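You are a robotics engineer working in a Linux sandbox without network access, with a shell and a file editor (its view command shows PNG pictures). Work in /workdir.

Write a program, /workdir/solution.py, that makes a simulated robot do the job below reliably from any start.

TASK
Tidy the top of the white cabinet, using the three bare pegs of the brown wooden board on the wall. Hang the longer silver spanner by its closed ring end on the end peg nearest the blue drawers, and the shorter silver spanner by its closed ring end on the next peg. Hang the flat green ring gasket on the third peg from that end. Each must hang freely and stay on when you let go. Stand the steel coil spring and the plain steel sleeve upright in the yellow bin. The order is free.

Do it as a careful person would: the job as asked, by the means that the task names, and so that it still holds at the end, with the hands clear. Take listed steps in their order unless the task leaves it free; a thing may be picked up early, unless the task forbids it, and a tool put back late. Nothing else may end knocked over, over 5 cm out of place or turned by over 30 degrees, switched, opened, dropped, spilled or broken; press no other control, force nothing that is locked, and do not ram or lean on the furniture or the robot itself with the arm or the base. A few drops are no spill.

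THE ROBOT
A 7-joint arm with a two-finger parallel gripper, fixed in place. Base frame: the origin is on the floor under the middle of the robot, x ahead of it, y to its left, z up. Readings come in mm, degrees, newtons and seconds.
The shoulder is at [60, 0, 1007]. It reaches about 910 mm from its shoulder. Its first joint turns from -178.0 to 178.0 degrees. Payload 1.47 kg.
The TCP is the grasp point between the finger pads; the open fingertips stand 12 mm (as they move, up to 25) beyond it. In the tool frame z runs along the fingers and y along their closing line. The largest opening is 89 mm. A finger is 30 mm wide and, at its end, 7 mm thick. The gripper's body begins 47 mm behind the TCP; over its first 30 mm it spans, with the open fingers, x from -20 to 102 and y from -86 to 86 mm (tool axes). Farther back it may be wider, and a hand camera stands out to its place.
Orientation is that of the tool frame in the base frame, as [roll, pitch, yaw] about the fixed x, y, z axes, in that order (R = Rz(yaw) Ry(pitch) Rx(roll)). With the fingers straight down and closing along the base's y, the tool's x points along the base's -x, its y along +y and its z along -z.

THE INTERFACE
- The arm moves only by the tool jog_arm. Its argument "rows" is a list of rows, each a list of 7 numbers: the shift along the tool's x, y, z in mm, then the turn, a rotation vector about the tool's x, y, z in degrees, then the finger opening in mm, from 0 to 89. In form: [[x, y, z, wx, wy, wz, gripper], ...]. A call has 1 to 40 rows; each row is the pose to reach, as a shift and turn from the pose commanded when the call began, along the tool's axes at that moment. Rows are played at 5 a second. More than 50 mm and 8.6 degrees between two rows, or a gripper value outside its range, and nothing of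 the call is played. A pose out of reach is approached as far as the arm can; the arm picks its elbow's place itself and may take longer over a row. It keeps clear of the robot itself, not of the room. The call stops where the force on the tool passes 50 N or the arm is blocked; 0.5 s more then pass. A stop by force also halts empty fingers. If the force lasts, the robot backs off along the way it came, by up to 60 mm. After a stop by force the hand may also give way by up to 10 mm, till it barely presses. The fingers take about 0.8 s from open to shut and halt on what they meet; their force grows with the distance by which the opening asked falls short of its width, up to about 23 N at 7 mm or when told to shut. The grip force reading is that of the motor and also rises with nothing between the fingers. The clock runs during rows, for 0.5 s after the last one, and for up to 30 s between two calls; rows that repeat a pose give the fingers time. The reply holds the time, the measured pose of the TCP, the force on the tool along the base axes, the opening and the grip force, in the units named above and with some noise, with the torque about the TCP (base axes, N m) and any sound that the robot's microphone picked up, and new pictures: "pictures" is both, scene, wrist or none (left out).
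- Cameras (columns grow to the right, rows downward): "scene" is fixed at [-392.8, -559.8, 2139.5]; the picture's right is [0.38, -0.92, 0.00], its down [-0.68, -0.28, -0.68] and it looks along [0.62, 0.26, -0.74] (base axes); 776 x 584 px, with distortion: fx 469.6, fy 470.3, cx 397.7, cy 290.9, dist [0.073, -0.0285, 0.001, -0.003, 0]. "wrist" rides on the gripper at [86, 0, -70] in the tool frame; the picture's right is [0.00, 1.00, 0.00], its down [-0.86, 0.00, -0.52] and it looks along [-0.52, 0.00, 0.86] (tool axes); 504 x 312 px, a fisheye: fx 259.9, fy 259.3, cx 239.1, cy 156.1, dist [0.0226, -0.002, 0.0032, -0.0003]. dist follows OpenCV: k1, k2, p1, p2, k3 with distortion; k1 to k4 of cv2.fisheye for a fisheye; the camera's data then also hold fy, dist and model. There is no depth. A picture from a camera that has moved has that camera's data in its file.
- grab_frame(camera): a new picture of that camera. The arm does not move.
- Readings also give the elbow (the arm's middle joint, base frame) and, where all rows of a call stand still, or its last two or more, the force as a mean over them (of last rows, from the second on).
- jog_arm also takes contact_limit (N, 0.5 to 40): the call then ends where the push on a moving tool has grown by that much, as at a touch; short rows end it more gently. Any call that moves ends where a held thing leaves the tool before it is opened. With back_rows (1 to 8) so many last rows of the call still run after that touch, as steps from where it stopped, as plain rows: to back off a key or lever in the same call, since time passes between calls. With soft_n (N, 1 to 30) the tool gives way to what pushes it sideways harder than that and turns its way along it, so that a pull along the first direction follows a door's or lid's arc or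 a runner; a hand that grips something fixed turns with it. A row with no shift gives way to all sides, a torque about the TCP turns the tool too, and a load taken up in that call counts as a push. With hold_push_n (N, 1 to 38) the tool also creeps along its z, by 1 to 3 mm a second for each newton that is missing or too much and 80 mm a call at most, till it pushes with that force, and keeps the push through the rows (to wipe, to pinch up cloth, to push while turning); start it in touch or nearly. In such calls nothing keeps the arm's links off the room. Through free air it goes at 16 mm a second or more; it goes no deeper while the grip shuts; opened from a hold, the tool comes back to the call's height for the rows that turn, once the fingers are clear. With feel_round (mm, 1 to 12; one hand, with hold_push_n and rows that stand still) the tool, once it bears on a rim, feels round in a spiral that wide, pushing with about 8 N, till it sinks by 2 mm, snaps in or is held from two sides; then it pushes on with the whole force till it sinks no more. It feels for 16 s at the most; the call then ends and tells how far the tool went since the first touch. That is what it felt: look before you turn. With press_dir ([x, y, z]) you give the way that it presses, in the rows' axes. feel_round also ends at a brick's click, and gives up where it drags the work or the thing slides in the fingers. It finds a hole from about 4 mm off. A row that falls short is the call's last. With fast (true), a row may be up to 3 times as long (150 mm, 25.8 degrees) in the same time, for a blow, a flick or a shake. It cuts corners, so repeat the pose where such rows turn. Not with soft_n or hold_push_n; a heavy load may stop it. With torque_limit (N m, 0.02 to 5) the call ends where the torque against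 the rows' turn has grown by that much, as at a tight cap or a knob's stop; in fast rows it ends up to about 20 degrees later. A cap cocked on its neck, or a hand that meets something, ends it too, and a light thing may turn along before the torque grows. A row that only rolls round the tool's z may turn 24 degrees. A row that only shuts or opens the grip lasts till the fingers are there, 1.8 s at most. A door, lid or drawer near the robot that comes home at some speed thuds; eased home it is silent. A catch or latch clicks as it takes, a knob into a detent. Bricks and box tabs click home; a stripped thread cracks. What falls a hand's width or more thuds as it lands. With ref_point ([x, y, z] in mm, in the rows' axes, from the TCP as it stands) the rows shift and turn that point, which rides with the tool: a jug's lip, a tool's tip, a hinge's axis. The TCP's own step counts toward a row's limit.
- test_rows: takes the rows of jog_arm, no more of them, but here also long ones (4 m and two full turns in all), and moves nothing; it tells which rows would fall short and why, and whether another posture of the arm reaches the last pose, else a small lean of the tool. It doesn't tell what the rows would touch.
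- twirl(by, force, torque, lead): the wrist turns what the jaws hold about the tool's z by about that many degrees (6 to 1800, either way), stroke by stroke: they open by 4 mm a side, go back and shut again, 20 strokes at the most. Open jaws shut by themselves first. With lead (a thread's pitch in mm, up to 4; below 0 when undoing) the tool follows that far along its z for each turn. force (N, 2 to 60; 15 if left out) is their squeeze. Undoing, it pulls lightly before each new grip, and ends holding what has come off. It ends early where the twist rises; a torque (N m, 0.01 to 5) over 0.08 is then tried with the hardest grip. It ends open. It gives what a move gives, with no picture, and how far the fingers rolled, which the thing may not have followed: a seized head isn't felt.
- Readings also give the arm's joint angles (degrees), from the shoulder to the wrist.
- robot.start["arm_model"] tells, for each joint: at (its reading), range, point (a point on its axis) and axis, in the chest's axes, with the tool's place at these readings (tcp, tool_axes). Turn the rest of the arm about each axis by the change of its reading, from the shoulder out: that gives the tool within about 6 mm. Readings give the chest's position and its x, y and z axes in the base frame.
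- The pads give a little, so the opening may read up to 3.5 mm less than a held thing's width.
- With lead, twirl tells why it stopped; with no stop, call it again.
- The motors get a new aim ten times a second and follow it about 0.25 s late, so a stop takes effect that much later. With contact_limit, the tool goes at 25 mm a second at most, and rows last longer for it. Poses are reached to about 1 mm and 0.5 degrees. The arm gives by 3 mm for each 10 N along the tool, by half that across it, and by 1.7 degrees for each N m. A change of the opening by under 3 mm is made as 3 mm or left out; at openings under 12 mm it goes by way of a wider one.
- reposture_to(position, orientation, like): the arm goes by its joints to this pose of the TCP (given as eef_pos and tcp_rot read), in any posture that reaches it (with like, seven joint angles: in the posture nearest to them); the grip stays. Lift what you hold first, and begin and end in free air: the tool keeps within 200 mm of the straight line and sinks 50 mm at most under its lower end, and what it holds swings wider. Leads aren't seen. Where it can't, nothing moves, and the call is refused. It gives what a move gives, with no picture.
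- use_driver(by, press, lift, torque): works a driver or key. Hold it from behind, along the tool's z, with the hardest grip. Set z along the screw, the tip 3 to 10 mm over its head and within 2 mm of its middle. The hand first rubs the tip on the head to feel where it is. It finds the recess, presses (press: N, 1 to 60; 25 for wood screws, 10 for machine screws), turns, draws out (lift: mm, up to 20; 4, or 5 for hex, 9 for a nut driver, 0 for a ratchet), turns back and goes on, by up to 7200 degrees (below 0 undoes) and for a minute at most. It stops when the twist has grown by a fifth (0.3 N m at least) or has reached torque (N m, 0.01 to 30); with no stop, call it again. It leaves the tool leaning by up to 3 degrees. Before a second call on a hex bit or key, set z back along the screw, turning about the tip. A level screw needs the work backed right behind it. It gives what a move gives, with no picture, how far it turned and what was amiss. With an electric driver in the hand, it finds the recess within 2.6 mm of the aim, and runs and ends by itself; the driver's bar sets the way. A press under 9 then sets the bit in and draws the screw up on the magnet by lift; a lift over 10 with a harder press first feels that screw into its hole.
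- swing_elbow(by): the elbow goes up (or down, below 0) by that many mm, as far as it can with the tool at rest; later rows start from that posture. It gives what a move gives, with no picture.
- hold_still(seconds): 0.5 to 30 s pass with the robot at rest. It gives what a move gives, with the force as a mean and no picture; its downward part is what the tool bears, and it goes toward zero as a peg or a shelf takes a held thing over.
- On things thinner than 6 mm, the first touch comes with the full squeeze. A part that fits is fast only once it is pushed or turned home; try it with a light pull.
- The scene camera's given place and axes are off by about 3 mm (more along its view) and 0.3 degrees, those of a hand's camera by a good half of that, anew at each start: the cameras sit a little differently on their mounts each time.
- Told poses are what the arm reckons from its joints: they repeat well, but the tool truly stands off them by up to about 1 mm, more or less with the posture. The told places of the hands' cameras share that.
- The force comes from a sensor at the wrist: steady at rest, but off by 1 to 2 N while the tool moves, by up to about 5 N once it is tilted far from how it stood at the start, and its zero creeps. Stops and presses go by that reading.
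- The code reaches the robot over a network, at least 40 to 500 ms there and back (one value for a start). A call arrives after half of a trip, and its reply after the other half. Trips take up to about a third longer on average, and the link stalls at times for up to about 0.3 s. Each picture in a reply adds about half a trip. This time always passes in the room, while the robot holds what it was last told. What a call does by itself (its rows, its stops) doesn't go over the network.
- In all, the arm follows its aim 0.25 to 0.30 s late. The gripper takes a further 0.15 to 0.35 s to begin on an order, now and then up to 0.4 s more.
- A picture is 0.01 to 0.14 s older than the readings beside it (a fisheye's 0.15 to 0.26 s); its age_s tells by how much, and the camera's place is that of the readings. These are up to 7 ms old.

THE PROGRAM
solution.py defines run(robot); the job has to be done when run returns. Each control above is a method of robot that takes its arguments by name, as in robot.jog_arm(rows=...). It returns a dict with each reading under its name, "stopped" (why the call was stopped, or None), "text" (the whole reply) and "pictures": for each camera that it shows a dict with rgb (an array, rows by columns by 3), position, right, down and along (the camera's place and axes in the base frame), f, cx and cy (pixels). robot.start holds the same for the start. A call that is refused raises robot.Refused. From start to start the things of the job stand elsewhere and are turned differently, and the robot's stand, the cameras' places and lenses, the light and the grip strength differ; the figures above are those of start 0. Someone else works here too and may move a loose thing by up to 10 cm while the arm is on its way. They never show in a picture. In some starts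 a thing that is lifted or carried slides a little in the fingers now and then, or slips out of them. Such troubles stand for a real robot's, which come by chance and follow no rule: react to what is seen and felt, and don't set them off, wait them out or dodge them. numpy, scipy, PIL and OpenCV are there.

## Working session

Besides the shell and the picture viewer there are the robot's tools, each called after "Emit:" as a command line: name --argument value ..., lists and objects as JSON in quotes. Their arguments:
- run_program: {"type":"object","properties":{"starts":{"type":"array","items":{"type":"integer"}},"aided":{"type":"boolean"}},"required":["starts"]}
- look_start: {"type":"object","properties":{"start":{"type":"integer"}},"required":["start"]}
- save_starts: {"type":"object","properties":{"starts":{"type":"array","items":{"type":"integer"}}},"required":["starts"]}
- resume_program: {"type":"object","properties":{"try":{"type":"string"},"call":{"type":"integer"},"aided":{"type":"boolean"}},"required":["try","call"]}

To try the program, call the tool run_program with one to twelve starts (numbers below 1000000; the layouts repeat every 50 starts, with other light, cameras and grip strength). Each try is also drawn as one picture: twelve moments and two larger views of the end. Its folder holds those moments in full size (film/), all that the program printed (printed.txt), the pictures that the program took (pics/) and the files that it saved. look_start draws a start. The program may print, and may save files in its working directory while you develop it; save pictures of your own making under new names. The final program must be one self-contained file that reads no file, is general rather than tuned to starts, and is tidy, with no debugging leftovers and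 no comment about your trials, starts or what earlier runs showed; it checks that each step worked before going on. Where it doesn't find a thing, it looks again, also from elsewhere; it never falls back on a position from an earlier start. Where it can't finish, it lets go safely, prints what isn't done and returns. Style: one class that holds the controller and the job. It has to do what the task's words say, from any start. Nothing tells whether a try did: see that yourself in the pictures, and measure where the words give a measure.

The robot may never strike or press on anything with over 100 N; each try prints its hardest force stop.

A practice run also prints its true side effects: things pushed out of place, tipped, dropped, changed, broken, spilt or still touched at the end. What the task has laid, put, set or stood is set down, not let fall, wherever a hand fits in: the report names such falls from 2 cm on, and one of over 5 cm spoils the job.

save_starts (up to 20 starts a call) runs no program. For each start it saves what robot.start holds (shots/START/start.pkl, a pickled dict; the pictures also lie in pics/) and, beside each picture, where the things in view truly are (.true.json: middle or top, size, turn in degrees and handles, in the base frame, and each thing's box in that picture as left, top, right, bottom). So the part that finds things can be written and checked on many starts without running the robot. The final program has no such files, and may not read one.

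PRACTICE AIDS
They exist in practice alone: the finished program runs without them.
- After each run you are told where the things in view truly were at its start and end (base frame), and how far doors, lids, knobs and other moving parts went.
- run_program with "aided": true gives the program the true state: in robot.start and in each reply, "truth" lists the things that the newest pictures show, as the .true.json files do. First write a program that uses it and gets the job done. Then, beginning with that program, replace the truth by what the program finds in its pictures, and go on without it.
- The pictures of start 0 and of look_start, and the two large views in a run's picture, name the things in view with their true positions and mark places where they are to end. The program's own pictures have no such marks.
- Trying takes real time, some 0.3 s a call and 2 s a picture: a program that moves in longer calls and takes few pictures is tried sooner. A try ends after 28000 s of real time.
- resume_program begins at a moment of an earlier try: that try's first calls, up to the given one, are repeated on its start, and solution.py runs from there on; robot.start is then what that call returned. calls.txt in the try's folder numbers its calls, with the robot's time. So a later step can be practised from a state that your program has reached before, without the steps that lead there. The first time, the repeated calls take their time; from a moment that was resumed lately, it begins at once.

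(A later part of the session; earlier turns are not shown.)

Emit:
run_program --starts '[40,41,42,43,44,45,46,47,48,49]' --aided false

```text
start 40: the program ran to its end; ended at 404 s after 255 calls; force stops 0; side effects: none; picture: runs/057_start40/film.png
truly, at the start (base frame, mm): twenty-two millimeter ring spanner middle [568.0, -78.0, 903.0], turned 6.0 degrees; seal ring board sixth peg top [525.0, 544.0, 1404.0], turned -90.0 degrees; fourteen millimeter ring spanner middle [469.0, -170.0, 903.0], turned 0.0 degrees; seal ring board fifth peg top [395.0, 544.0, 1404.0], turned -90.0 degrees; ring gasket middle [442.0, -270.0, 901.0], turned 8.0 degrees; seal ring board fourth peg top [265.0, 544.0, 1404.0], turned -90.0 degrees; seal spring middle [703.0, -317.0, 925.0], turned 122.0 degrees; yellow parts bin middle [585.0, -501.0, 935.0], turned 144.0 degrees; sleeve for shrinking middle [785.0, -209.0, 935.0], turned 166.0 degrees; o-ring drawer bank number thirty-one drawer middle [733.0, 38.0, 1251.0], slid to 0.0 (shut 0.0, open 158.0); o-ring drawer bank number twenty-five drawer middle [733.0, 38.0, 1346.0], slid to 0.0 (shut 0.0, open 158.0); o-ring drawer bank number thirty-two drawer middle [733.0, -117.0, 1251.0], slid to 0.0 (shut 0.0, open 158.0)
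truly, at the end (base frame, mm): twenty-two millimeter ring spanner middle [525.0, 545.0, 1267.0], turned 147.0 degrees; seal ring board sixth peg top [525.0, 544.0, 1404.0], turned -90.0 degrees; fourteen millimeter ring spanner middle [395.0, 545.0, 1311.0], turned 163.0 degrees; seal ring board fifth peg top [395.0, 544.0, 1404.0], turned -90.0 degrees; ring gasket middle [265.0, 540.0, 1374.0], turned 0.0 degrees; seal ring board fourth peg top [265.0, 544.0, 1404.0], turned -90.0 degrees; seal spring middle [627.0, -489.0, 929.0], turned 107.0 degrees; yellow parts bin middle [585.0, -501.0, 935.0], turned 144.0 degrees; sleeve for shrinking middle [571.0, -521.0, 939.0], turned 166.0 degrees; o-ring middle [135.0, 545.0, 1379.0], turned -180.0 degrees; o-ring middle [135.0, 561.0, 1379.0], turned 180.0 degrees; o-ring middle [5.0, 545.0, 1379.0], turned -180.0 degrees; o-ring middle [5.0, 561.0, 1379.0], turned 180.0 degrees
truly, parts that move: o-ring drawer bank number thirty-one drawer slides from 0 (shut) to 158 (open) mm: 0 at the start, 0 to 0 on the way, 0 at the end; o-ring drawer bank number twenty-five drawer slides from 0 (shut) to 158 (open) mm: 0 at the start, 0 to 0 on the way, 0 at the end; o-ring drawer bank number thirty-two drawer slides from 0 (shut) to 158 (open) mm: 0 at the start, 0 to 0 on the way, 0 at the end; o-ring drawer bank number nineteen drawer slides from 0 (shut) to 158 (open) mm: 0 at the start, 0 to 0 on the way, 0 at the end; o-ring drawer bank number thirty-three drawer slides from 0 (shut) to 158 (open) mm: 0 at the start, 0 to 0 on the way, 0 at the end; o-ring drawer bank number twenty-six drawer slides from 0 (shut) to 158 (open) mm: 0 at the start, 0 to 0 on the way, 0 at the end; o-ring drawer bank number twenty-seven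 drawer slides from 0 (shut) to 158 (open) mm: 0 at the start, 0 to 0 on the way, 0 at the end; o-ring drawer bank number twenty drawer slides from 0 (shut) to 158 (open) mm: 0 at the start, 0 to 0 on the way, 0 at the end
All is done.

start 41: the program ran to its end; ended at 429 s after 265 calls; force stops 0; side effects: none; picture: runs/057_start41/film.png
truly, at the start (base frame, mm): twenty-two millimeter ring spanner middle [407.0, -413.0, 903.0], turned -34.0 degrees; seal ring board sixth peg top [827.0, 13.0, 1404.0], turned -135.0 degrees; fourteen millimeter ring spanner middle [257.0, -439.0, 903.0], turned 132.0 degrees; seal ring board fifth peg top [735.0, 105.0, 1404.0], turned -135.0 degrees; ring gasket middle [148.0, -488.0, 901.0], turned -135.0 degrees; seal ring board fourth peg top [643.0, 197.0, 1404.0], turned -135.0 degrees; seal spring middle [403.0, -617.0, 925.0], turned 26.0 degrees; yellow parts bin middle [159.0, -741.0, 935.0], turned -76.0 degrees; sleeve for shrinking middle [545.0, -721.0, 935.0], turned 18.0 degrees; o-ring middle [552.0, 290.0, 1379.0], turned 135.0 degrees; o-ring middle [563.0, 301.0, 1379.0], turned 135.0 degrees; o-ring middle [460.0, 382.0, 1379.0], turned 135.0 degrees
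truly, at the end (base frame, mm): twenty-two millimeter ring spanner middle [828.0, 14.0, 1267.0], turned 13.0 degrees; seal ring board sixth peg top [827.0, 13.0, 1404.0], turned -135.0 degrees; fourteen millimeter ring spanner middle [736.0, 107.0, 1311.0], turned 15.0 degrees; seal ring board fifth peg top [735.0, 105.0, 1404.0], turned -135.0 degrees; ring gasket middle [641.0, 195.0, 1370.0], turned -128.0 degrees; seal ring board fourth peg top [643.0, 197.0, 1404.0], turned -135.0 degrees; seal spring middle [135.0, -772.0, 929.0], turned 2.0 degrees; yellow parts bin middle [159.0, -741.0, 935.0], turned -76.0 degrees; sleeve for shrinking middle [187.0, -733.0, 939.0], turned -28.0 degrees; o-ring middle [552.0, 290.0, 1379.0], turned 135.0 degrees; o-ring middle [563.0, 301.0, 1379.0], turned 135.0 degrees; o-ring middle [460.0, 382.0, 1379.0], turned 135.0 degrees; o-ring middle [471.0, 393.0, 1379.0], turned 135.0 degrees
truly, parts that move: o-ring drawer bank number nineteen drawer slides from 0 (shut) to 158 (open) mm: 0 at the start, 0 to 0 on the way, 0 at the end; o-ring drawer bank number twenty-five drawer slides from 0 (shut) to 158 (open) mm: 0 at the start, 0 to 0 on the way, 0 at the end; o-ring drawer bank number thirty-two drawer slides from 0 (shut) to 158 (open) mm: 0 at the start, 0 to 0 on the way, 0 at the end; o-ring drawer bank number thirty-three drawer slides from 0 (shut) to 158 (open) mm: 0 at the start, 0 to 0 on the way, 0 at the end; o-ring drawer bank number twenty-six drawer slides from 0 (shut) to 158 (open) mm: 0 at the start, 0 to 0 on the way, 0 at the end; o-ring drawer bank number thirty-one drawer slides from 0 (shut) to 158 (open) mm: 0 at the start, 0 to 0 on the way, 0 at the end; o-ring drawer bank number twenty-seven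 drawer slides from 0 (shut) to 158 (open) mm: 0 at the start, 0 to 0 on the way, 0 at the end; o-ring drawer bank number twenty drawer slides from 0 (shut) to 158 (open) mm: 0 at the start, 0 to 0 on the way, 0 at the end
All is done.

start 42: the program ran to its end; ended at 553 s after 325 calls; force stops 0; side effects: none; picture: runs/057_start42/film.png
truly, at the start (base frame, mm): twenty-two millimeter ring spanner middle [397.0, -337.0, 903.0], turned -42.0 degrees; seal ring board sixth peg top [827.0, 84.0, 1404.0], turned -135.0 degrees; fourteen millimeter ring spanner middle [325.0, -385.0, 903.0], turned -45.0 degrees; seal ring board fifth peg top [735.0, 176.0, 1404.0], turned -135.0 degrees; ring gasket middle [166.0, -421.0, 901.0], turned 40.0 degrees; seal ring board fourth peg top [643.0, 268.0, 1404.0], turned -135.0 degrees; seal spring middle [412.0, -738.0, 925.0], turned 99.0 degrees; yellow parts bin middle [211.0, -642.0, 935.0], turned 67.0 degrees; sleeve for shrinking middle [434.0, -571.0, 935.0], turned -43.0 degrees; o-ring middle [552.0, 361.0, 1379.0], turned 135.0 degrees
truly, at the end (base frame, mm): twenty-two millimeter ring spanner middle [828.0, 86.0, 1267.0], turned 113.0 degrees; seal ring board sixth peg top [827.0, 84.0, 1404.0], turned -135.0 degrees; fourteen millimeter ring spanner middle [736.0, 178.0, 1311.0], turned 105.0 degrees; seal ring board fifth peg top [735.0, 176.0, 1404.0], turned -135.0 degrees; ring gasket middle [640.0, 265.0, 1370.0], turned -140.0 degrees; seal ring board fourth peg top [643.0, 268.0, 1404.0], turned -135.0 degrees; seal spring middle [233.0, -680.0, 929.0], turned 38.0 degrees; yellow parts bin middle [211.0, -642.0, 935.0], turned 67.0 degrees; sleeve for shrinking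 middle [187.0, -634.0, 939.0], turned -49.0 degrees; o-ring middle [552.0, 361.0, 1379.0], turned 135.0 degrees; o-ring middle [563.0, 372.0, 1379.0], turned 135.0 degrees; o-ring middle [460.0, 453.0, 1379.0], turned 135.0 degrees; o-ring middle [471.0, 464.0, 1379.0], turned 135.0 degrees
truly, parts that move: o-ring drawer bank number nineteen drawer slides from 0 (shut) to 158 (open) mm: 0 at the start, 0 to 0 on the way, 0 at the end; o-ring drawer bank number thirteen drawer slides from 0 (shut) to 158 (open) mm: 0 at the start, 0 to 0 on the way, 0 at the end; o-ring drawer bank number thirty-one drawer slides from 0 (shut) to 158 (open) mm: 0 at the start, 0 to 0 on the way, 0 at the end; o-ring drawer bank number thirty-two drawer slides from 0 (shut) to 158 (open) mm: 0 at the start, 0 to 0 on the way, 0 at the end; o-ring drawer bank number twenty-five drawer slides from 0 (shut) to 158 (open) mm: 0 at the start, 0 to 0 on the way, 0 at the end; o-ring drawer bank number twenty-six drawer slides from 0 (shut) to 158 (open) mm: 0 at the start, 0 to 0 on the way, 0 at the end; o-ring drawer bank number twenty drawer slides from 0 (shut) to 158 (open) mm: 0 at the start, 0 to 0 on the way, 0 at the end; o-ring drawer bank number thirty-three drawer slides from 0 (shut) to 158 (open) mm: 0 at the start, 0 to 0 on the way, 0 at the end
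Setback: the sleeve is not seen where it was.
Setback: the sleeve left the fingers.
All is done.

start 43: the program ran to its end; ended at 588 s after 372 calls; force stops 0; side effects: none; picture: runs/057_start43/film.png
truly, at the start (base frame, mm): twenty-two millimeter ring spanner middle [462.0, -120.0, 903.0], turned 0.0 degrees; seal ring board sixth peg top [475.0, 494.0, 1404.0], turned -90.0 degrees; fourteen millimeter ring spanner middle [424.0, -187.0, 903.0], turned -178.0 degrees; seal ring board fifth peg top [345.0, 494.0, 1404.0], turned -90.0 degrees; ring gasket middle [338.0, -365.0, 901.0], turned 103.0 degrees; seal ring board fourth peg top [215.0, 494.0, 1404.0], turned -90.0 degrees; seal spring middle [461.0, -284.0, 925.0], turned -166.0 degrees; yellow parts bin middle [720.0, -398.0, 935.0], turned -124.0 degrees; sleeve for shrinking middle [735.0, -198.0, 935.0], turned -154.0 degrees; o-ring drawer bank number thirty-one drawer middle [683.0, -12.0, 1251.0], slid to 0.0 (shut 0.0, open 158.0); o-ring drawer bank number twenty-five drawer middle [683.0, -12.0, 1346.0], slid to 0.0 (shut 0.0, open 158.0); o-ring drawer bank number thirty-two drawer middle [683.0, -167.0, 1251.0], slid to 0.0 (shut 0.0, open 158.0); o-ring drawer bank number nineteen drawer middle [683.0, -12.0, 1441.0], slid to 0.0 (shut 0.0, open 158.0); o-ring drawer bank number twenty-six drawer middle [683.0, -167.0, 1346.0], slid to 0.0 (shut 0.0, open 158.0)
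truly, at the end (base frame, mm): twenty-two millimeter ring spanner middle [475.0, 495.0, 1267.0], turned 103.0 degrees; seal ring board sixth peg top [475.0, 494.0, 1404.0], turned -90.0 degrees; fourteen millimeter ring spanner middle [345.0, 496.0, 1311.0], turned 122.0 degrees; seal ring board fifth peg top [345.0, 494.0, 1404.0], turned -90.0 degrees; ring gasket middle [214.0, 491.0, 1370.0], turned 7.0 degrees; seal ring board fourth peg top [215.0, 494.0, 1404.0], turned -90.0 degrees; seal spring middle [693.0, -379.0, 929.0], turned -121.0 degrees; yellow parts bin middle [720.0, -398.0, 935.0], turned -124.0 degrees; sleeve for shrinking middle [743.0, -414.0, 939.0], turned 166.0 degrees; o-ring drawer bank number thirty-three drawer middle [683.0, -322.0, 1251.0], slid to 0.0 (shut 0.0, open 158.0); o-ring drawer bank number thirty-four drawer middle [683.0, -477.0, 1251.0], slid to 0.0 (shut 0.0, open 158.0); seal parts cabinet carbon rings drawer middle [469.0, -400.0, 794.0], slid to 0.0 (shut 0.0, open 396.0); packing foam middle [730.0, -670.0, 913.0]; o-ring drawer bank number thirty-two drawer middle [683.0, -167.0, 1251.0], slid to 0.0 (shut 0.0, open 158.0); o-ring drawer bank number twenty-seven drawer middle [683.0, -322.0, 1346.0], slid to 0.0 (shut 0.0, open 158.0); o-ring drawer bank number thirty-five drawer middle [683.0, -632.0, 1251.0], slid to 0.0 (shut 0.0, open 158.0)
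truly, parts that move: o-ring drawer bank number thirty-one drawer slides from 0 (shut) to 158 (open) mm: 0 at the start, 0 to 0 on the way, 0 at the end; o-ring drawer bank number twenty-five drawer slides from 0 (shut) to 158 (open) mm: 0 at the start, 0 to 0 on the way, 0 at the end; o-ring drawer bank number thirty-two drawer slides from 0 (shut) to 158 (open) mm: 0 at the start, 0 to 0 on the way, 0 at the end; o-ring drawer bank number nineteen drawer slides from 0 (shut) to 158 (open) mm: 0 at the start, 0 to 0 on the way, 0 at the end; o-ring drawer bank number twenty-six drawer slides from 0 (shut) to 158 (open) mm: 0 at the start, 0 to 0 on the way, 0 at the end; o-ring drawer bank number thirteen drawer slides from 0 (shut) to 158 (open) mm: 0 at the start, 0 to 0 on the way, 0 at the end; o-ring drawer bank number thirty-three drawer slides from 0 (shut) to 158 (open) mm: 0 at the start, 0 to 0 on the way, 0 at the end; o-ring drawer bank number twenty-seven drawer slides from 0 (shut) to 158 (open) mm: 0 at the start, 0 to 0 on the way, 0 at the end
Setback: the ring gasket caught on its peg.
Setback: the coil spring left the fingers.
Setback: the coil spring left the fingers.
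All is done.

start 44: the program ran to its end; ended at 489 s after 304 calls; force stops 0; side effects: none; picture: runs/057_start44/film.png
truly, at the start (base frame, mm): twenty-two millimeter ring spanner middle [693.0, -99.0, 903.0], turned -174.0 degrees; seal ring board sixth peg top [525.0, 544.0, 1404.0], turned -90.0 degrees; fourteen millimeter ring spanner middle [480.0, -170.0, 903.0], turned 0.0 degrees; seal ring board fifth peg top [395.0, 544.0, 1404.0], turned -90.0 degrees; ring gasket middle [457.0, -274.0, 901.0], turned 89.0 degrees; seal ring board fourth peg top [265.0, 544.0, 1404.0], turned -90.0 degrees; seal spring middle [658.0, -270.0, 925.0], turned 89.0 degrees; yellow parts bin middle [561.0, -598.0, 935.0], turned 80.0 degrees; sleeve for shrinking middle [787.0, -265.0, 935.0], turned 25.0 degrees; o-ring drawer bank number thirty-one drawer middle [733.0, 38.0, 1251.0], slid to 0.0 (shut 0.0, open 158.0); o-ring drawer bank number twenty-five drawer middle [733.0, 38.0, 1346.0], slid to 0.0 (shut 0.0, open 158.0); o-ring drawer bank number thirty-two drawer middle [733.0, -117.0, 1251.0], slid to 0.0 (shut 0.0, open 158.0); o-ring drawer bank number twenty-six drawer middle [733.0, -117.0, 1346.0], slid to 0.0 (shut 0.0, open 158.0)
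truly, at the end (base frame, mm): twenty-two millimeter ring spanner middle [524.0, 546.0, 1267.0], turned 175.0 degrees; seal ring board sixth peg top [525.0, 544.0, 1404.0], turned -90.0 degrees; fourteen millimeter ring spanner middle [395.0, 545.0, 1311.0], turned 44.0 degrees; seal ring board fifth peg top [395.0, 544.0, 1404.0], turned -90.0 degrees; ring gasket middle [265.0, 540.0, 1370.0], turned 136.0 degrees; seal ring board fourth peg top [265.0, 544.0, 1404.0], turned -90.0 degrees; seal spring middle [534.0, -593.0, 929.0], turned 83.0 degrees; yellow parts bin middle [561.0, -598.0, 935.0], turned 80.0 degrees; sleeve for shrinking middle [622.0, -611.0, 939.0], turned -28.0 degrees; o-ring middle [135.0, 545.0, 1379.0], turned -180.0 degrees; o-ring middle [135.0, 561.0, 1379.0], turned 180.0 degrees; o-ring middle [5.0, 545.0, 1379.0], turned -180.0 degrees; o-ring middle [5.0, 561.0, 1379.0], turned 180.0 degrees
truly, parts that move: o-ring drawer bank number thirty-one drawer slides from 0 (shut) to 158 (open) mm: 0 at the start, 0 to 0 on the way, 0 at the end; o-ring drawer bank number twenty-five drawer slides from 0 (shut) to 158 (open) mm: 0 at the start, 0 to 0 on the way, 0 at the end; o-ring drawer bank number thirty-two drawer slides from 0 (shut) to 158 (open) mm: 0 at the start, 0 to 0 on the way, 0 at the end; o-ring drawer bank number twenty-six drawer slides from 0 (shut) to 158 (open) mm: 0 at the start, 0 to 0 on the way, 0 at the end; o-ring drawer bank number nineteen drawer slides from 0 (shut) to 158 (open) mm: 0 at the start, 0 to 0 on the way, 0 at the end; o-ring drawer bank number thirteen drawer slides from 0 (shut) to 158 (open) mm: 0 at the start, 0 to 0 on the way, 0 at the end; o-ring drawer bank number thirty-three drawer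 slides from 0 (shut) to 158 (open) mm: 0 at the start, 0 to 0 on the way, 0 at the end; o-ring drawer bank number twenty-seven drawer slides from 0 (shut) to 158 (open) mm: 0 at the start, 0 to 0 on the way, 0 at the end
Setback: the coil spring is not seen where it was.
All is done.

start 45: the program ran to its end; ended at 497 s after 301 calls; force stops 0; side effects: none; picture: runs/057_start45/film.png
truly, at the start (base frame, mm): twenty-two millimeter ring spanner middle [358.0, -290.0, 903.0], turned 3.0 degrees; seal ring board sixth peg top [275.0, 294.0, 1404.0], turned -90.0 degrees; fourteen millimeter ring spanner middle [197.0, -381.0, 903.0], turned -7.0 degrees; seal ring board fifth peg top [145.0, 294.0, 1404.0], turned -90.0 degrees; ring gasket middle [180.0, -506.0, 901.0], turned -90.0 degrees; seal ring board fourth peg top [15.0, 294.0, 1404.0], turned -90.0 degrees; seal spring middle [528.0, -483.0, 925.0], turned -168.0 degrees; yellow parts bin middle [483.0, -631.0, 935.0], turned 101.0 degrees; sleeve for shrinking middle [283.0, -549.0, 935.0], turned -110.0 degrees; o-ring drawer bank number thirty-one drawer middle [483.0, -212.0, 1251.0], slid to 0.0 (shut 0.0, open 158.0); o-ring drawer bank number twenty-five drawer middle [483.0, -212.0, 1346.0], slid to 0.0 (shut 0.0, open 158.0); o-ring drawer bank number nineteen drawer middle [483.0, -212.0, 1441.0], slid to 0.0 (shut 0.0, open 158.0); o-ring drawer bank number thirty-two drawer middle [483.0, -367.0, 1251.0], slid to 0.0 (shut 0.0, open 158.0); o-ring drawer bank number thirteen drawer middle [483.0, -212.0, 1536.0], slid to 0.0 (shut 0.0, open 158.0); o-ring drawer bank number twenty-six drawer middle [483.0, -367.0, 1346.0], slid to 0.0 (shut 0.0, open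 158.0); o-ring drawer bank number twenty drawer middle [483.0, -367.0, 1441.0], slid to 0.0 (shut 0.0, open 158.0)
truly, at the end (base frame, mm): twenty-two millimeter ring spanner middle [275.0, 297.0, 1267.0], turned -145.0 degrees; seal ring board sixth peg top [275.0, 294.0, 1404.0], turned -90.0 degrees; fourteen millimeter ring spanner middle [145.0, 297.0, 1311.0], turned 50.0 degrees; seal ring board fifth peg top [145.0, 294.0, 1404.0], turned -90.0 degrees; ring gasket middle [15.0, 289.0, 1370.0], turned 99.0 degrees; seal ring board fourth peg top [15.0, 294.0, 1404.0], turned -90.0 degrees; seal spring middle [547.0, -619.0, 929.0], turned -139.0 degrees; yellow parts bin middle [483.0, -631.0, 935.0], turned 100.0 degrees; sleeve for shrinking middle [459.0, -636.0, 939.0], turned -71.0 degrees; o-ring drawer bank number nineteen drawer middle [483.0, -212.0, 1441.0], slid to 0.0 (shut 0.0, open 158.0); o-ring drawer bank number thirteen drawer middle [483.0, -212.0, 1536.0], slid to 0.0 (shut 0.0, open 158.0); o-ring drawer bank number twenty-five drawer middle [483.0, -212.0, 1346.0], slid to 0.0 (shut 0.0, open 158.0); o-ring drawer bank number seven drawer middle [483.0, -212.0, 1631.0], slid to 0.0 (shut 0.0, open 158.0); o-ring middle [-115.0, 295.0, 1379.0], turned -180.0 degrees; o-ring middle [-115.0, 311.0, 1379.0], turned 180.0 degrees; o-ring drawer bank number thirty-one drawer middle [483.0, -212.0, 1251.0], slid to 0.0 (shut 0.0, open 158.0)
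truly, parts that move: o-ring drawer bank number thirty-one drawer slides from 0 (shut) to 158 (open) mm: 0 at the start, 0 to 0 on the way, 0 at the end; o-ring drawer bank number twenty-five drawer slides from 0 (shut) to 158 (open) mm: 0 at the start, 0 to 0 on the way, 0 at the end; o-ring drawer bank number nineteen drawer slides from 0 (shut) to 158 (open) mm: 0 at the start, 0 to 0 on the way, 0 at the end; o-ring drawer bank number thirty-two drawer slides from 0 (shut) to 158 (open) mm: 0 at the start, 0 to 0 on the way, 0 at the end; o-ring drawer bank number thirteen drawer slides from 0 (shut) to 158 (open) mm: 0 at the start, 0 to 0 on the way, 0 at the end; o-ring drawer bank number twenty-six drawer slides from 0 (shut) to 158 (open) mm: 0 at the start, 0 to 0 on the way, 0 at the end; o-ring drawer bank number twenty drawer slides from 0 (shut) to 158 (open) mm: 0 at the start, 0 to 0 on the way, 0 at the end; o-ring drawer bank number thirty-three drawer slides from 0 (shut) to 158 (open) mm: 0 at the start, 0 to 0 on the way, 0 at the end
All is done.

start 46: the program ran to its end; ended at 456 s after 298 calls; force stops 0; side effects: none; picture: runs/057_start46/film.png
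truly, at the start (base frame, mm): twenty-two millimeter ring spanner middle [316.0, -344.0, 903.0], turned -45.0 degrees; seal ring board sixth peg top [756.0, 84.0, 1404.0], turned -135.0 degrees; fourteen millimeter ring spanner middle [194.0, -418.0, 903.0], turned 138.0 degrees; seal ring board fifth peg top [664.0, 176.0, 1404.0], turned -135.0 degrees; ring gasket middle [66.0, -450.0, 901.0], turned 53.0 degrees; seal ring board fourth peg top [572.0, 268.0, 1404.0], turned -135.0 degrees; seal spring middle [49.0, -592.0, 925.0], turned 118.0 degrees; yellow parts bin middle [186.0, -727.0, 935.0], turned -128.0 degrees; sleeve for shrinking middle [366.0, -597.0, 935.0], turned -138.0 degrees; o-ring middle [481.0, 361.0, 1379.0], turned 135.0 degrees; o-ring middle [492.0, 372.0, 1379.0], turned 135.0 degrees
truly, at the end (base frame, mm): twenty-two millimeter ring spanner middle [757.0, 85.0, 1266.0], turned -24.0 degrees; seal ring board sixth peg top [756.0, 84.0, 1404.0], turned -135.0 degrees; fourteen millimeter ring spanner middle [665.0, 177.0, 1311.0], turned -22.0 degrees; seal ring board fifth peg top [664.0, 176.0, 1404.0], turned -135.0 degrees; ring gasket middle [569.0, 265.0, 1370.0], turned 6.0 degrees; seal ring board fourth peg top [572.0, 268.0, 1404.0], turned -135.0 degrees; seal spring middle [139.0, -689.0, 929.0], turned 177.0 degrees; yellow parts bin middle [186.0, -727.0, 935.0], turned -128.0 degrees; sleeve for shrinking middle [208.0, -744.0, 939.0], turned -109.0 degrees; o-ring drawer bank number thirty-four drawer middle [216.0, -750.0, 1251.0], slid to 0.0 (shut 0.0, open 158.0); seal parts cabinet carbon rings drawer middle [119.0, -544.0, 794.0], slid to 0.0 (shut 0.0, open 396.0); o-ring drawer bank number thirty-three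 drawer middle [326.0, -640.0, 1251.0], slid to 0.0 (shut 0.0, open 158.0); packing foam middle [113.0, -919.0, 913.0]; o-ring drawer bank number thirty-five drawer middle [106.0, -859.0, 1251.0], slid to 0.0 (shut 0.0, open 158.0); stubby screwdriver middle [-146.0, -631.0, 916.0], turned -135.0 degrees; o-ring drawer bank number twenty-eight drawer middle [216.0, -750.0, 1346.0], slid to 0.0 (shut 0.0, open 158.0)
truly, parts that move: o-ring drawer bank number nineteen drawer slides from 0 (shut) to 158 (open) mm: 0 at the start, 0 to 0 on the way, 0 at the end; o-ring drawer bank number twenty-five drawer slides from 0 (shut) to 158 (open) mm: 0 at the start, 0 to 0 on the way, 0 at the end; o-ring drawer bank number thirteen drawer slides from 0 (shut) to 158 (open) mm: 0 at the start, 0 to 0 on the way, 0 at the end; o-ring drawer bank number thirty-one drawer slides from 0 (shut) to 158 (open) mm: 0 at the start, 0 to 0 on the way, 0 at the end; o-ring drawer bank number seven drawer slides from 0 (shut) to 158 (open) mm: 0 at the start, 0 to 0 on the way, 0 at the end; o-ring drawer bank number twenty drawer slides from 0 (shut) to 158 (open) mm: 0 at the start, 0 to 0 on the way, 0 at the end; o-ring drawer bank number twenty-six drawer slides from 0 (shut) to 158 (open) mm: 0 at the start, 0 to 0 on the way, 0 at the end; o-ring drawer bank number thirty-two drawer slides from 0 (shut) to 158 (open) mm: 0 at the start, 0 to 0 on the way, 0 at the end
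Setback: the coil spring is not seen where it was.
All is done.

start 47: the program ran to its end; ended at 493 s after 290 calls; force stops 0; side effects: none; picture: runs/057_start47/film.png
truly, at the start (base frame, mm): twenty-two millimeter ring spanner middle [422.0, 30.0, 903.0], turned 0.0 degrees; seal ring board sixth peg top [425.0, 644.0, 1404.0], turned -90.0 degrees; fourteen millimeter ring spanner middle [406.0, -82.0, 903.0], turned -175.0 degrees; seal ring board fifth peg top [295.0, 644.0, 1404.0], turned -90.0 degrees; ring gasket middle [310.0, -225.0, 901.0], turned -144.0 degrees; seal ring board fourth peg top [165.0, 644.0, 1404.0], turned -90.0 degrees; yellow parts bin middle [481.0, -475.0, 935.0], turned 65.0 degrees; sleeve for shrinking middle [626.0, -175.0, 935.0], turned -154.0 degrees; o-ring drawer bank number thirty-one drawer middle [633.0, 138.0, 1251.0], slid to 0.0 (shut 0.0, open 158.0); o-ring drawer bank number thirty-two drawer middle [633.0, -17.0, 1251.0], slid to 0.0 (shut 0.0, open 158.0); o-ring drawer bank number twenty-five drawer middle [633.0, 138.0, 1346.0], slid to 0.0 (shut 0.0, open 158.0); o-ring drawer bank number twenty-six drawer middle [633.0, -17.0, 1346.0], slid to 0.0 (shut 0.0, open 158.0); o-ring drawer bank number nineteen drawer middle [633.0, 138.0, 1441.0], slid to 0.0 (shut 0.0, open 158.0); o-ring drawer bank number twenty drawer middle [633.0, -17.0, 1441.0], slid to 0.0 (shut 0.0, open 158.0); o-ring drawer bank number thirty-three drawer middle [633.0, -172.0, 1251.0], slid to 0.0 (shut 0.0, open 158.0); o-ring drawer bank number twenty-seven drawer middle [633.0, -172.0, 1346.0], slid to 0.0 (shut 0.0, open 158.0)
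truly, at the end (base frame, mm): twenty-two millimeter ring spanner middle [425.0, 645.0, 1267.0], turned 4.0 degrees; seal ring board sixth peg top [425.0, 644.0, 1404.0], turned -90.0 degrees; fourteen millimeter ring spanner middle [295.0, 646.0, 1311.0], turned 137.0 degrees; seal ring board fifth peg top [295.0, 644.0, 1404.0], turned -90.0 degrees; ring gasket middle [166.0, 639.0, 1370.0], turned 4.0 degrees; seal ring board fourth peg top [165.0, 644.0, 1404.0], turned -90.0 degrees; seal spring middle [456.0, -463.0, 929.0], turned -63.0 degrees; yellow parts bin middle [481.0, -475.0, 935.0], turned 65.0 degrees; sleeve for shrinking middle [538.0, -501.0, 939.0], turned 171.0 degrees; o-ring middle [35.0, 645.0, 1379.0], turned -180.0 degrees; o-ring middle [35.0, 661.0, 1379.0], turned -180.0 degrees; o-ring middle [-95.0, 645.0, 1379.0], turned -180.0 degrees; o-ring middle [-95.0, 661.0, 1379.0], turned -180.0 degrees
truly, parts that move: o-ring drawer bank number thirty-one drawer slides from 0 (shut) to 158 (open) mm: 0 at the start, 0 to 0 on the way, 0 at the end; o-ring drawer bank number thirty-two drawer slides from 0 (shut) to 158 (open) mm: 0 at the start, 0 to 0 on the way, 0 at the end; o-ring drawer bank number twenty-five drawer slides from 0 (shut) to 158 (open) mm: 0 at the start, 0 to 0 on the way, 0 at the end; o-ring drawer bank number twenty-six drawer slides from 0 (shut) to 158 (open) mm: 0 at the start, 0 to 0 on the way, 0 at the end; o-ring drawer bank number nineteen drawer slides from 0 (shut) to 158 (open) mm: 0 at the start, 0 to 0 on the way, 0 at the end; o-ring drawer bank number twenty drawer slides from 0 (shut) to 158 (open) mm: 0 at the start, 0 to 0 on the way, 0 at the end; o-ring drawer bank number thirty-three drawer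 slides from 0 (shut) to 158 (open) mm: 0 at the start, 0 to 0 on the way, 0 at the end; o-ring drawer bank number twenty-seven drawer slides from 0 (shut) to 158 (open) mm: 0 at the start, 0 to 0 on the way, 0 at the end
All is done.

start 48: the program ran to its end; ended at 481 s after 262 calls; force stops 0; side effects: none; picture: runs/057_start48/film.png
truly, at the start (base frame, mm): twenty-two millimeter ring spanner middle [543.0, 59.0, 903.0], turned 0.0 degrees; seal ring board sixth peg top [525.0, 644.0, 1404.0], turned -90.0 degrees; fourteen millimeter ring spanner middle [536.0, -111.0, 903.0], turned -90.0 degrees; seal ring board fifth peg top [395.0, 644.0, 1404.0], turned -90.0 degrees; ring gasket middle [397.0, -182.0, 901.0], turned 61.0 degrees; seal ring board fourth peg top [265.0, 644.0, 1404.0], turned -90.0 degrees; seal spring middle [457.0, -10.0, 925.0], turned 66.0 degrees; yellow parts bin middle [619.0, -518.0, 935.0], turned -1.0 degrees; sleeve for shrinking middle [840.0, -184.0, 935.0], turned 178.0 degrees; o-ring drawer bank number thirty-one drawer middle [733.0, 138.0, 1251.0], slid to 0.0 (shut 0.0, open 158.0); o-ring drawer bank number thirty-two drawer middle [733.0, -17.0, 1251.0], slid to 0.0 (shut 0.0, open 158.0); o-ring drawer bank number twenty-five drawer middle [733.0, 138.0, 1346.0], slid to 0.0 (shut 0.0, open 158.0); o-ring drawer bank number twenty-six drawer middle [733.0, -17.0, 1346.0], slid to 0.0 (shut 0.0, open 158.0)
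truly, at the end (base frame, mm): twenty-two millimeter ring spanner middle [525.0, 648.0, 1267.0], turned 109.0 degrees; seal ring board sixth peg top [525.0, 644.0, 1404.0], turned -90.0 degrees; fourteen millimeter ring spanner middle [395.0, 646.0, 1311.0], turned 36.0 degrees; seal ring board fifth peg top [395.0, 644.0, 1404.0], turned -90.0 degrees; ring gasket middle [265.0, 641.0, 1374.0], turned 0.0 degrees; seal ring board fourth peg top [265.0, 644.0, 1404.0], turned -90.0 degrees; seal spring middle [620.0, -492.0, 929.0], turned 71.0 degrees; yellow parts bin middle [619.0, -518.0, 935.0], turned -1.0 degrees; sleeve for shrinking middle [619.0, -579.0, 939.0], turned 95.0 degrees; o-ring middle [135.0, 645.0, 1379.0], turned -180.0 degrees; o-ring middle [135.0, 661.0, 1379.0], turned 180.0 degrees; o-ring middle [5.0, 645.0, 1379.0], turned -180.0 degrees; o-ring middle [5.0, 661.0, 1379.0], turned 180.0 degrees
truly, parts that move: o-ring drawer bank number thirty-one drawer slides from 0 (shut) to 158 (open) mm: 0 at the start, 0 to 0 on the way, 0 at the end; o-ring drawer bank number thirty-two drawer slides from 0 (shut) to 158 (open) mm: 0 at the start, 0 to 0 on the way, 0 at the end; o-ring drawer bank number twenty-five drawer slides from 0 (shut) to 158 (open) mm: 0 at the start, 0 to 0 on the way, 0 at the end; o-ring drawer bank number twenty-six drawer slides from 0 (shut) to 158 (open) mm: 0 at the start, 0 to 0 on the way, 0 at the end; o-ring drawer bank number nineteen drawer slides from 0 (shut) to 158 (open) mm: 0 at the start, 0 to 0 on the way, 0 at the end; o-ring drawer bank number thirteen drawer slides from 0 (shut) to 158 (open) mm: 0 at the start, 0 to 0 on the way, 0 at the end; o-ring drawer bank number thirty-three drawer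 slides from 0 (shut) to 158 (open) mm: 0 at the start, 0 to 0 on the way, 0 at the end; o-ring drawer bank number twenty-seven drawer slides from 0 (shut) to 158 (open) mm: 0 at the start, 0 to 0 on the way, 0 at the end
All is done.

start 49: the program ran to its end; ended at 1573 s after 633 calls; force stops 0; side effects: shrink sleeve tipped; picture: runs/057_start49/film.png
truly, at the start (base frame, mm): twenty-two millimeter ring spanner middle [424.0, -381.0, 903.0], turned -45.0 degrees; seal ring board sixth peg top [827.0, 84.0, 1404.0], turned -135.0 degrees; fourteen millimeter ring spanner middle [287.0, -401.0, 903.0], turned -55.0 degrees; seal ring board fifth peg top [735.0, 176.0, 1404.0], turned -135.0 degrees; ring gasket middle [206.0, -486.0, 901.0], turned 154.0 degrees; seal ring board fourth peg top [643.0, 268.0, 1404.0], turned -135.0 degrees; seal spring middle [328.0, -675.0, 925.0], turned 82.0 degrees; yellow parts bin middle [84.0, -767.0, 935.0], turned -148.0 degrees; sleeve for shrinking middle [436.0, -653.0, 935.0], turned -170.0 degrees
truly, at the end (base frame, mm): twenty-two millimeter ring spanner middle [828.0, 85.0, 1267.0], turned -95.0 degrees; seal ring board sixth peg top [827.0, 84.0, 1404.0], turned -135.0 degrees; fourteen millimeter ring spanner middle [736.0, 177.0, 1311.0], turned 60.0 degrees; seal ring board fifth peg top [735.0, 176.0, 1404.0], turned -135.0 degrees; ring gasket middle [642.0, 266.0, 1370.0], turned 135.0 degrees; seal ring board fourth peg top [643.0, 268.0, 1404.0], turned -135.0 degrees; seal spring middle [100.0, -785.0, 929.0], turned 39.0 degrees; yellow parts bin middle [84.0, -767.0, 935.0], turned -148.0 degrees; sleeve for shrinking middle [559.0, -675.0, 923.0], turned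 131.0 degrees; stubby screwdriver middle [-38.0, -669.0, 916.0], turned -135.0 degrees; o-ring drawer bank number thirty-five drawer middle [177.0, -859.0, 1251.0], slid to 0.0 (shut 0.0, open 158.0); o-ring drawer bank number thirty-four drawer middle [287.0, -750.0, 1251.0], slid to 0.0 (shut 0.0, open 158.0); seal parts cabinet carbon rings drawer middle [190.0, -544.0, 794.0], slid to 0.0 (shut 0.0, open 396.0); packing foam middle [184.0, -919.0, 913.0]; o-ring drawer bank number thirty-six drawer middle [67.0, -969.0, 1251.0], slid to 0.0 (shut 0.0, open 158.0); o-ring drawer bank number twenty-nine drawer middle [177.0, -859.0, 1346.0], slid to 0.0 (shut 0.0, open 158.0)
truly, parts that move: o-ring drawer bank number thirty-one drawer slides from 0 (shut) to 158 (open) mm: 0 at the start, 0 to 0 on the way, 0 at the end; o-ring drawer bank number thirty-two drawer slides from 0 (shut) to 158 (open) mm: 0 at the start, 0 to 0 on the way, 0 at the end; o-ring drawer bank number twenty-five drawer slides from 0 (shut) to 158 (open) mm: 0 at the start, 0 to 0 on the way, 0 at the end; o-ring drawer bank number twenty-six drawer slides from 0 (shut) to 158 (open) mm: 0 at the start, 0 to 0 on the way, 0 at the end; o-ring drawer bank number thirty-three drawer slides from 0 (shut) to 158 (open) mm: 0 at the start, 0 to 0 on the way, 0 at the end; o-ring drawer bank number nineteen drawer slides from 0 (shut) to 158 (open) mm: 0 at the start, 0 to 0 on the way, 0 at the end; o-ring drawer bank number twenty drawer slides from 0 (shut) to 158 (open) mm: 0 at the start, 0 to 0 on the way, 0 at the end; o-ring drawer bank number twenty-seven drawer slides from 0 (shut) to 158 (open) mm: 0 at the start, 0 to 0 on the way, 0 at the end
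Setback: the sleeve left the fingers.
Setback: the arm fell short of its aim (stopped in row 1: the held thing left the tool; the commanded pose is now the measured one).
Setback: the sleeve left the fingers.
Setback: the sleeve is not found.
Setback: the sleeve is not seen where it was.
Setback: the sleeve is not found.
Setback: the sleeve is not found.
Setback: the sleeve is not seen where it was.
Setback: the sleeve is not found.
Setback: the sleeve is not seen where it was.
Setback: the sleeve is not found.
Setback: the sleeve is not seen where it was.
Setback: the sleeve is not found.
Setback: the sleeve is not seen where it was.
Setback: the sleeve is not found.
Setback: the sleeve can't be taken.
Setback: the sleeve can't be taken.
Not done: the sleeve is not standing in the bin.
The job could not be seen through.
```

```bash
cd /workdir; cp solution.py /tmp/solution_v11.py; ls runs/057_start49 runs/057_start49/film; ls runs/057_start49/pics | wc -l; grep -n "left the tool" runs/057_start49/calls.txt | cut -c1-250; sed -n 1,3p runs/057_start49/calls.txt | cut -c1-250
```

```text
runs/057_start49:
calls.txt
film
film.png
pics
printed.txt
solution.py

runs/057_start49/film:
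00_0s.png
01_48s.png
02_91s.png
03_147s.png
04_209s.png
05_326s.png
06_475s.png
07_704s.png
08_848s.png
09_1073s.png
10_1280s.png
11_1573s.png
296
1 1.2 s hold_still
2 1.6 s grab_frame
3 8.1 s reposture_to
```

View /workdir/runs/057_start49/film.png

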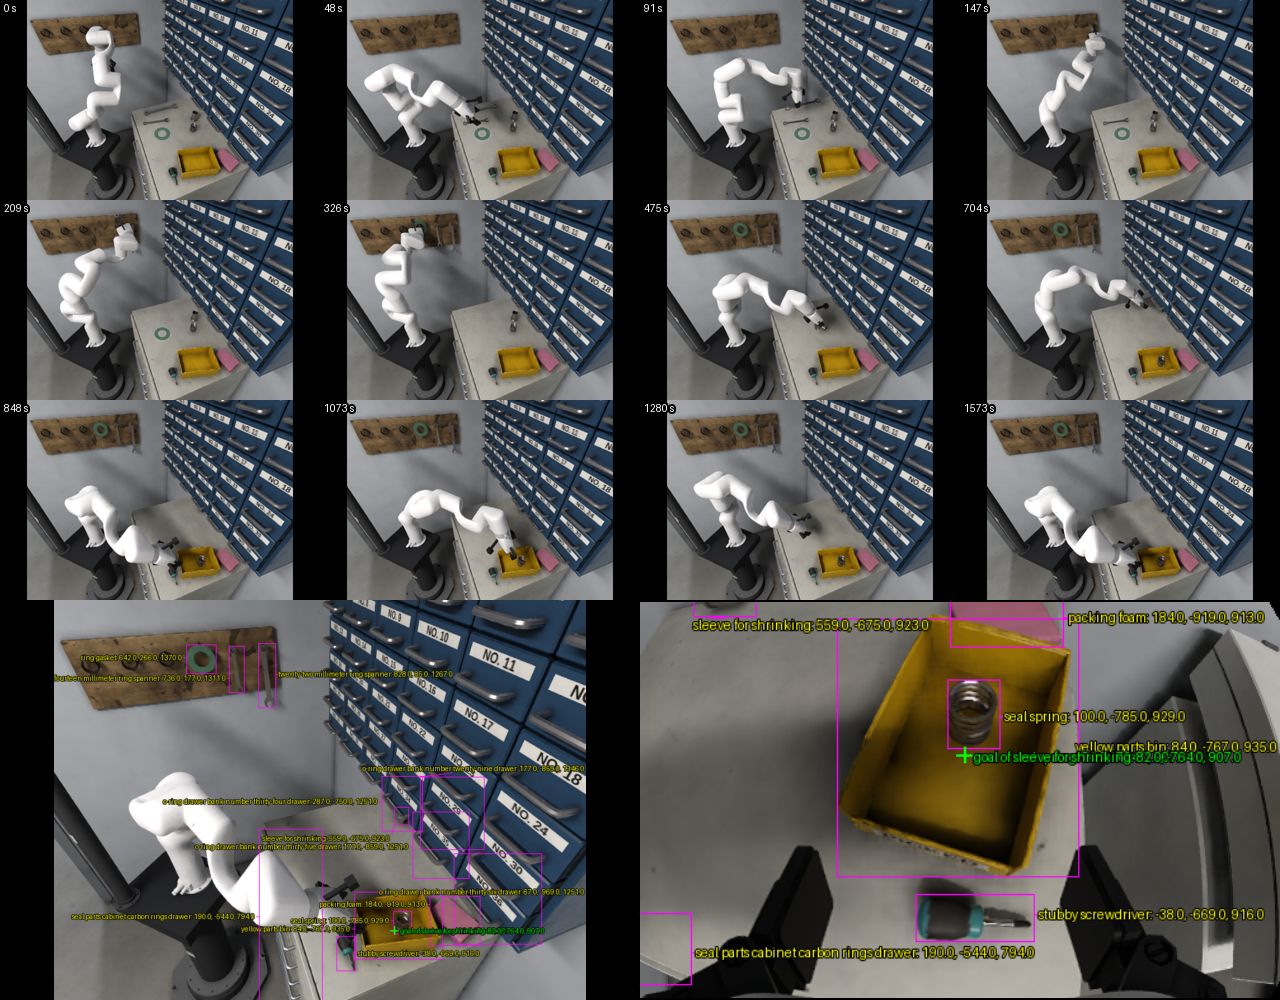

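```bash
cd /workdir; ls runs/057_start49/pics | grep png | tr '\n' ' ' | cut -c1-3000; echo; sed -n 225,340p runs/057_start49/calls.txt | tr '\n' ';' | cut -c1-3500; cat dev/mont.py
```

```text
000_scene.png 000_wrist.png 002_scene.png 007_wrist.png 012_wrist.png 019_wrist.png 022_wrist.png 026_wrist.png 030_wrist.png 033_wrist.png 041_wrist.png 045_wrist.png 049_wrist.png 057_wrist.png 083_wrist.png 086_wrist.png 095_wrist.png 101_wrist.png 105_wrist.png 108_wrist.png 115_wrist.png 138_wrist.png 142_wrist.png 151_wrist.png 157_wrist.png 160_wrist.png 163_wrist.png 180_wrist.png 197_wrist.png 201_wrist.png 209_wrist.png 216_wrist.png 219_wrist.png 222_wrist.png 235_wrist.png 239_wrist.png 242_wrist.png 245_wrist.png 248_wrist.png 252_wrist.png 255_wrist.png 260_wrist.png 263_wrist.png 266_wrist.png 272_wrist.png 278_wrist.png 281_wrist.png 284_wrist.png 288_wrist.png 293_wrist.png 298_wrist.png 302_wrist.png 305_wrist.png 315_wrist.png 320_wrist.png 323_wrist.png 326_wrist.png 329_wrist.png 335_wrist.png 342_wrist.png 346_wrist.png 350_wrist.png 353_wrist.png 356_wrist.png 361_wrist.png 368_wrist.png 373_wrist.png 377_wrist.png 380_wrist.png 383_wrist.png 386_wrist.png 391_wrist.png 397_wrist.png 400_wrist.png 403_wrist.png 408_wrist.png 411_wrist.png 414_wrist.png 417_wrist.png 422_wrist.png 425_wrist.png 428_wrist.png 431_wrist.png 434_wrist.png 438_wrist.png 445_wrist.png 451_wrist.png 454_wrist.png 458_wrist.png 461_wrist.png 464_wrist.png 470_wrist.png 477_wrist.png 481_wrist.png 484_wrist.png 488_wrist.png 491_wrist.png 494_wrist.png 497_wrist.png 503_wrist.png 508_wrist.png 512_wrist.png 515_wrist.png 518_wrist.png 521_wrist.png 524_wrist.png 528_wrist.png 532_wrist.png 535_wrist.png 538_wrist.png 541_wrist.png 544_wrist.png 548_wrist.png 553_wrist.png 556_wrist.png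 559_wrist.png 567_wrist.png 571_wrist.png 574_wrist.png 577_wrist.png 580_wrist.png 585_wrist.png 593_wrist.png 596_wrist.png 599_wrist.png 602_wrist.png 605_wrist.png 609_wrist.png 616_wrist.png 621_wrist.png 625_wrist.png 628_wrist.png 631_wrist.png 634_wrist.png 639_wrist.png 647_wrist.png 653_wrist.png 657_wrist.png 660_wrist.png 663_wrist.png 668_wrist.png 675_wrist.png 679_wrist.png 682_wrist.png 685_wrist.png 688_wrist.png 691_wrist.png 694_wrist.png 

225 464.9 s hold_still;226 465.3 s grab_frame;227 467.1 s jog_arm;228 469.2 s jog_arm;229 474.6 s jog_arm;230 476.0 s hold_still;231 476.4 s grab_frame;232 480.5 s jog_arm;233 481.9 s reposture_to;234 484.8 s jog_arm;235 485.9 s reposture_to;236 487.3 s hold_still;237 487.7 s grab_frame;238 490.4 s jog_arm;239 491.8 s hold_still;240 492.2 s grab_frame;241 495.3 s jog_arm;242 496.7 s hold_still;243 497.1 s grab_frame;244 500.3 s jog_arm;245 501.7 s hold_still;246 502.1 s grab_frame;247 505.8 s jog_arm;248 507.9 s jog_arm;249 511.6 s jog_arm;250 513.0 s hold_still;251 513.4 s grab_frame;252 518.4 s reposture_to;253 522.0 s reposture_to;254 523.8 s jog_arm;255 525.2 s hold_still;256 525.6 s grab_frame;257 529.8 s jog_arm;258 531.2 s hold_still;259 531.6 s grab_frame;260 535.2 s jog_arm;261 536.6 s hold_still;262 537.0 s grab_frame;263 538.7 s jog_arm;264 541.0 s jog_arm;265 544.2 s jog_arm;266 546.4 s jog_arm;267 548.7 s jog_arm;268 551.5 s jog_arm;269 553.8 s reposture_to;270 556.1 s reposture_to;271 557.5 s hold_still;272 557.9 s grab_frame;273 560.4 s reposture_to;274 561.9 s reposture_to;275 563.3 s hold_still;276 563.7 s grab_frame;277 566.3 s reposture_to;278 567.7 s hold_still;279 568.1 s grab_frame;280 570.8 s reposture_to;281 572.2 s hold_still;282 572.6 s grab_frame;283 575.4 s reposture_to;284 576.8 s hold_still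;285 577.2 s grab_frame;286 590.0 s reposture_to;287 592.6 s reposture_to;288 595.2 s reposture_to;289 596.6 s hold_still;290 597.0 s grab_frame;291 614.5 s jog_arm;292 616.9 s reposture_to;293 619.3 s reposture_to;294 622.2 s reposture_to;295 623.6 s hold_still;296 624.0 s grab_frame;297 626.4 s reposture_to;298 629.3 s reposture_to;299 630.7 s hold_still;300 631.1 s grab_frame;301 634.1 s reposture_to;302 636.8 s reposture_to;303 638.2 s hold_still;304 638.6 s grab_frame;305 640.4 s reposture_to;306 641.8 s hold_still;307 642.2 s grab_frame;308 645.1 s reposture_to;309 646.5 s hold_still;310 646.9 s grab_frame;311 666.5 s reposture_to;312 668.9 s reposture_to;313 670.3 s hold_still;314 670.7 s grab_frame;315 698.4 s reposture_to;316 701.2 s reposture_to;317 704.1 s reposture_to;318 705.9 s jog_arm;319 707.2 s hold_still;320 707.6 s grab_frame;321 709.7 s jog_arm;322 712.1 s reposture_to;323 714.9 s reposture_to;324 716.3 s hold_still;325 716.7 s grab_frame;326 719.0 s reposture_to;327 721.1 s reposture_to;328 722.5 s hold_still;329 722.9 s grab_frame;330 725.2 s reposture_to;331 726.6 s hold_still;332 727.0 s grab_frame;333 730.2 s reposture_to;334 731.6 s hold_still;335 732.0 s grab_frame;336 734.6 s reposture_to;337 736.0 s hold_still;338 736.4 s grab_frame;339 755.1 s reposture_to;340 756.5 s reposture_to;
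import sys,cv2,numpy as np
def mont(ims,cols,out,scale=1):
    ims=[cv2.resize(i,None,fx=scale,fy=scale,interpolation=cv2.INTER_CUBIC) if scale!=1 else i for i in ims]
    ims=[cv2.cvtColor(i,cv2.COLOR_GRAY2BGR) if i.ndim==2 else i for i in ims]
    h=max(i.shape[0] for i in ims); w=max(i.shape[1] for i in ims)
    rows=(len(ims)+cols-1)//cols; M=np.zeros((rows*h,cols*w,3),np.uint8)
    for k,i in enumerate(ims): M[k//cols*h:k//cols*h+i.shape[0],k%cols*w:k%cols*w+i.shape[1]]=i
    cv2.imwrite(out,M)
if __name__=='__main__':
    ims=[]
    for f in sys.argv[4:]:
        i=cv2.imread(f); cv2.putText(i,f.split('/')[-1][:-4],(5,14),0,0.45,(0,255,255),1); ims.append(i)
    mont(ims,int(sys.argv[2]),sys.argv[1],float(sys.argv[3]))
```

```bash
cd /workdir; P=runs/057_start49/pics; python dev/mont.py /tmp/m.png 4 0.95 $P/{222,235,239,242,245,248,252,255,272,278,281,284,288,293,298,302}_wrist.png;  python dev/mont.py /tmp/m2.png 4 0.95 $P/{305,315,320,323,326,329,335,342,346,350,353,356,361,368,373,377}_wrist.png
```

```text
(no output)
```

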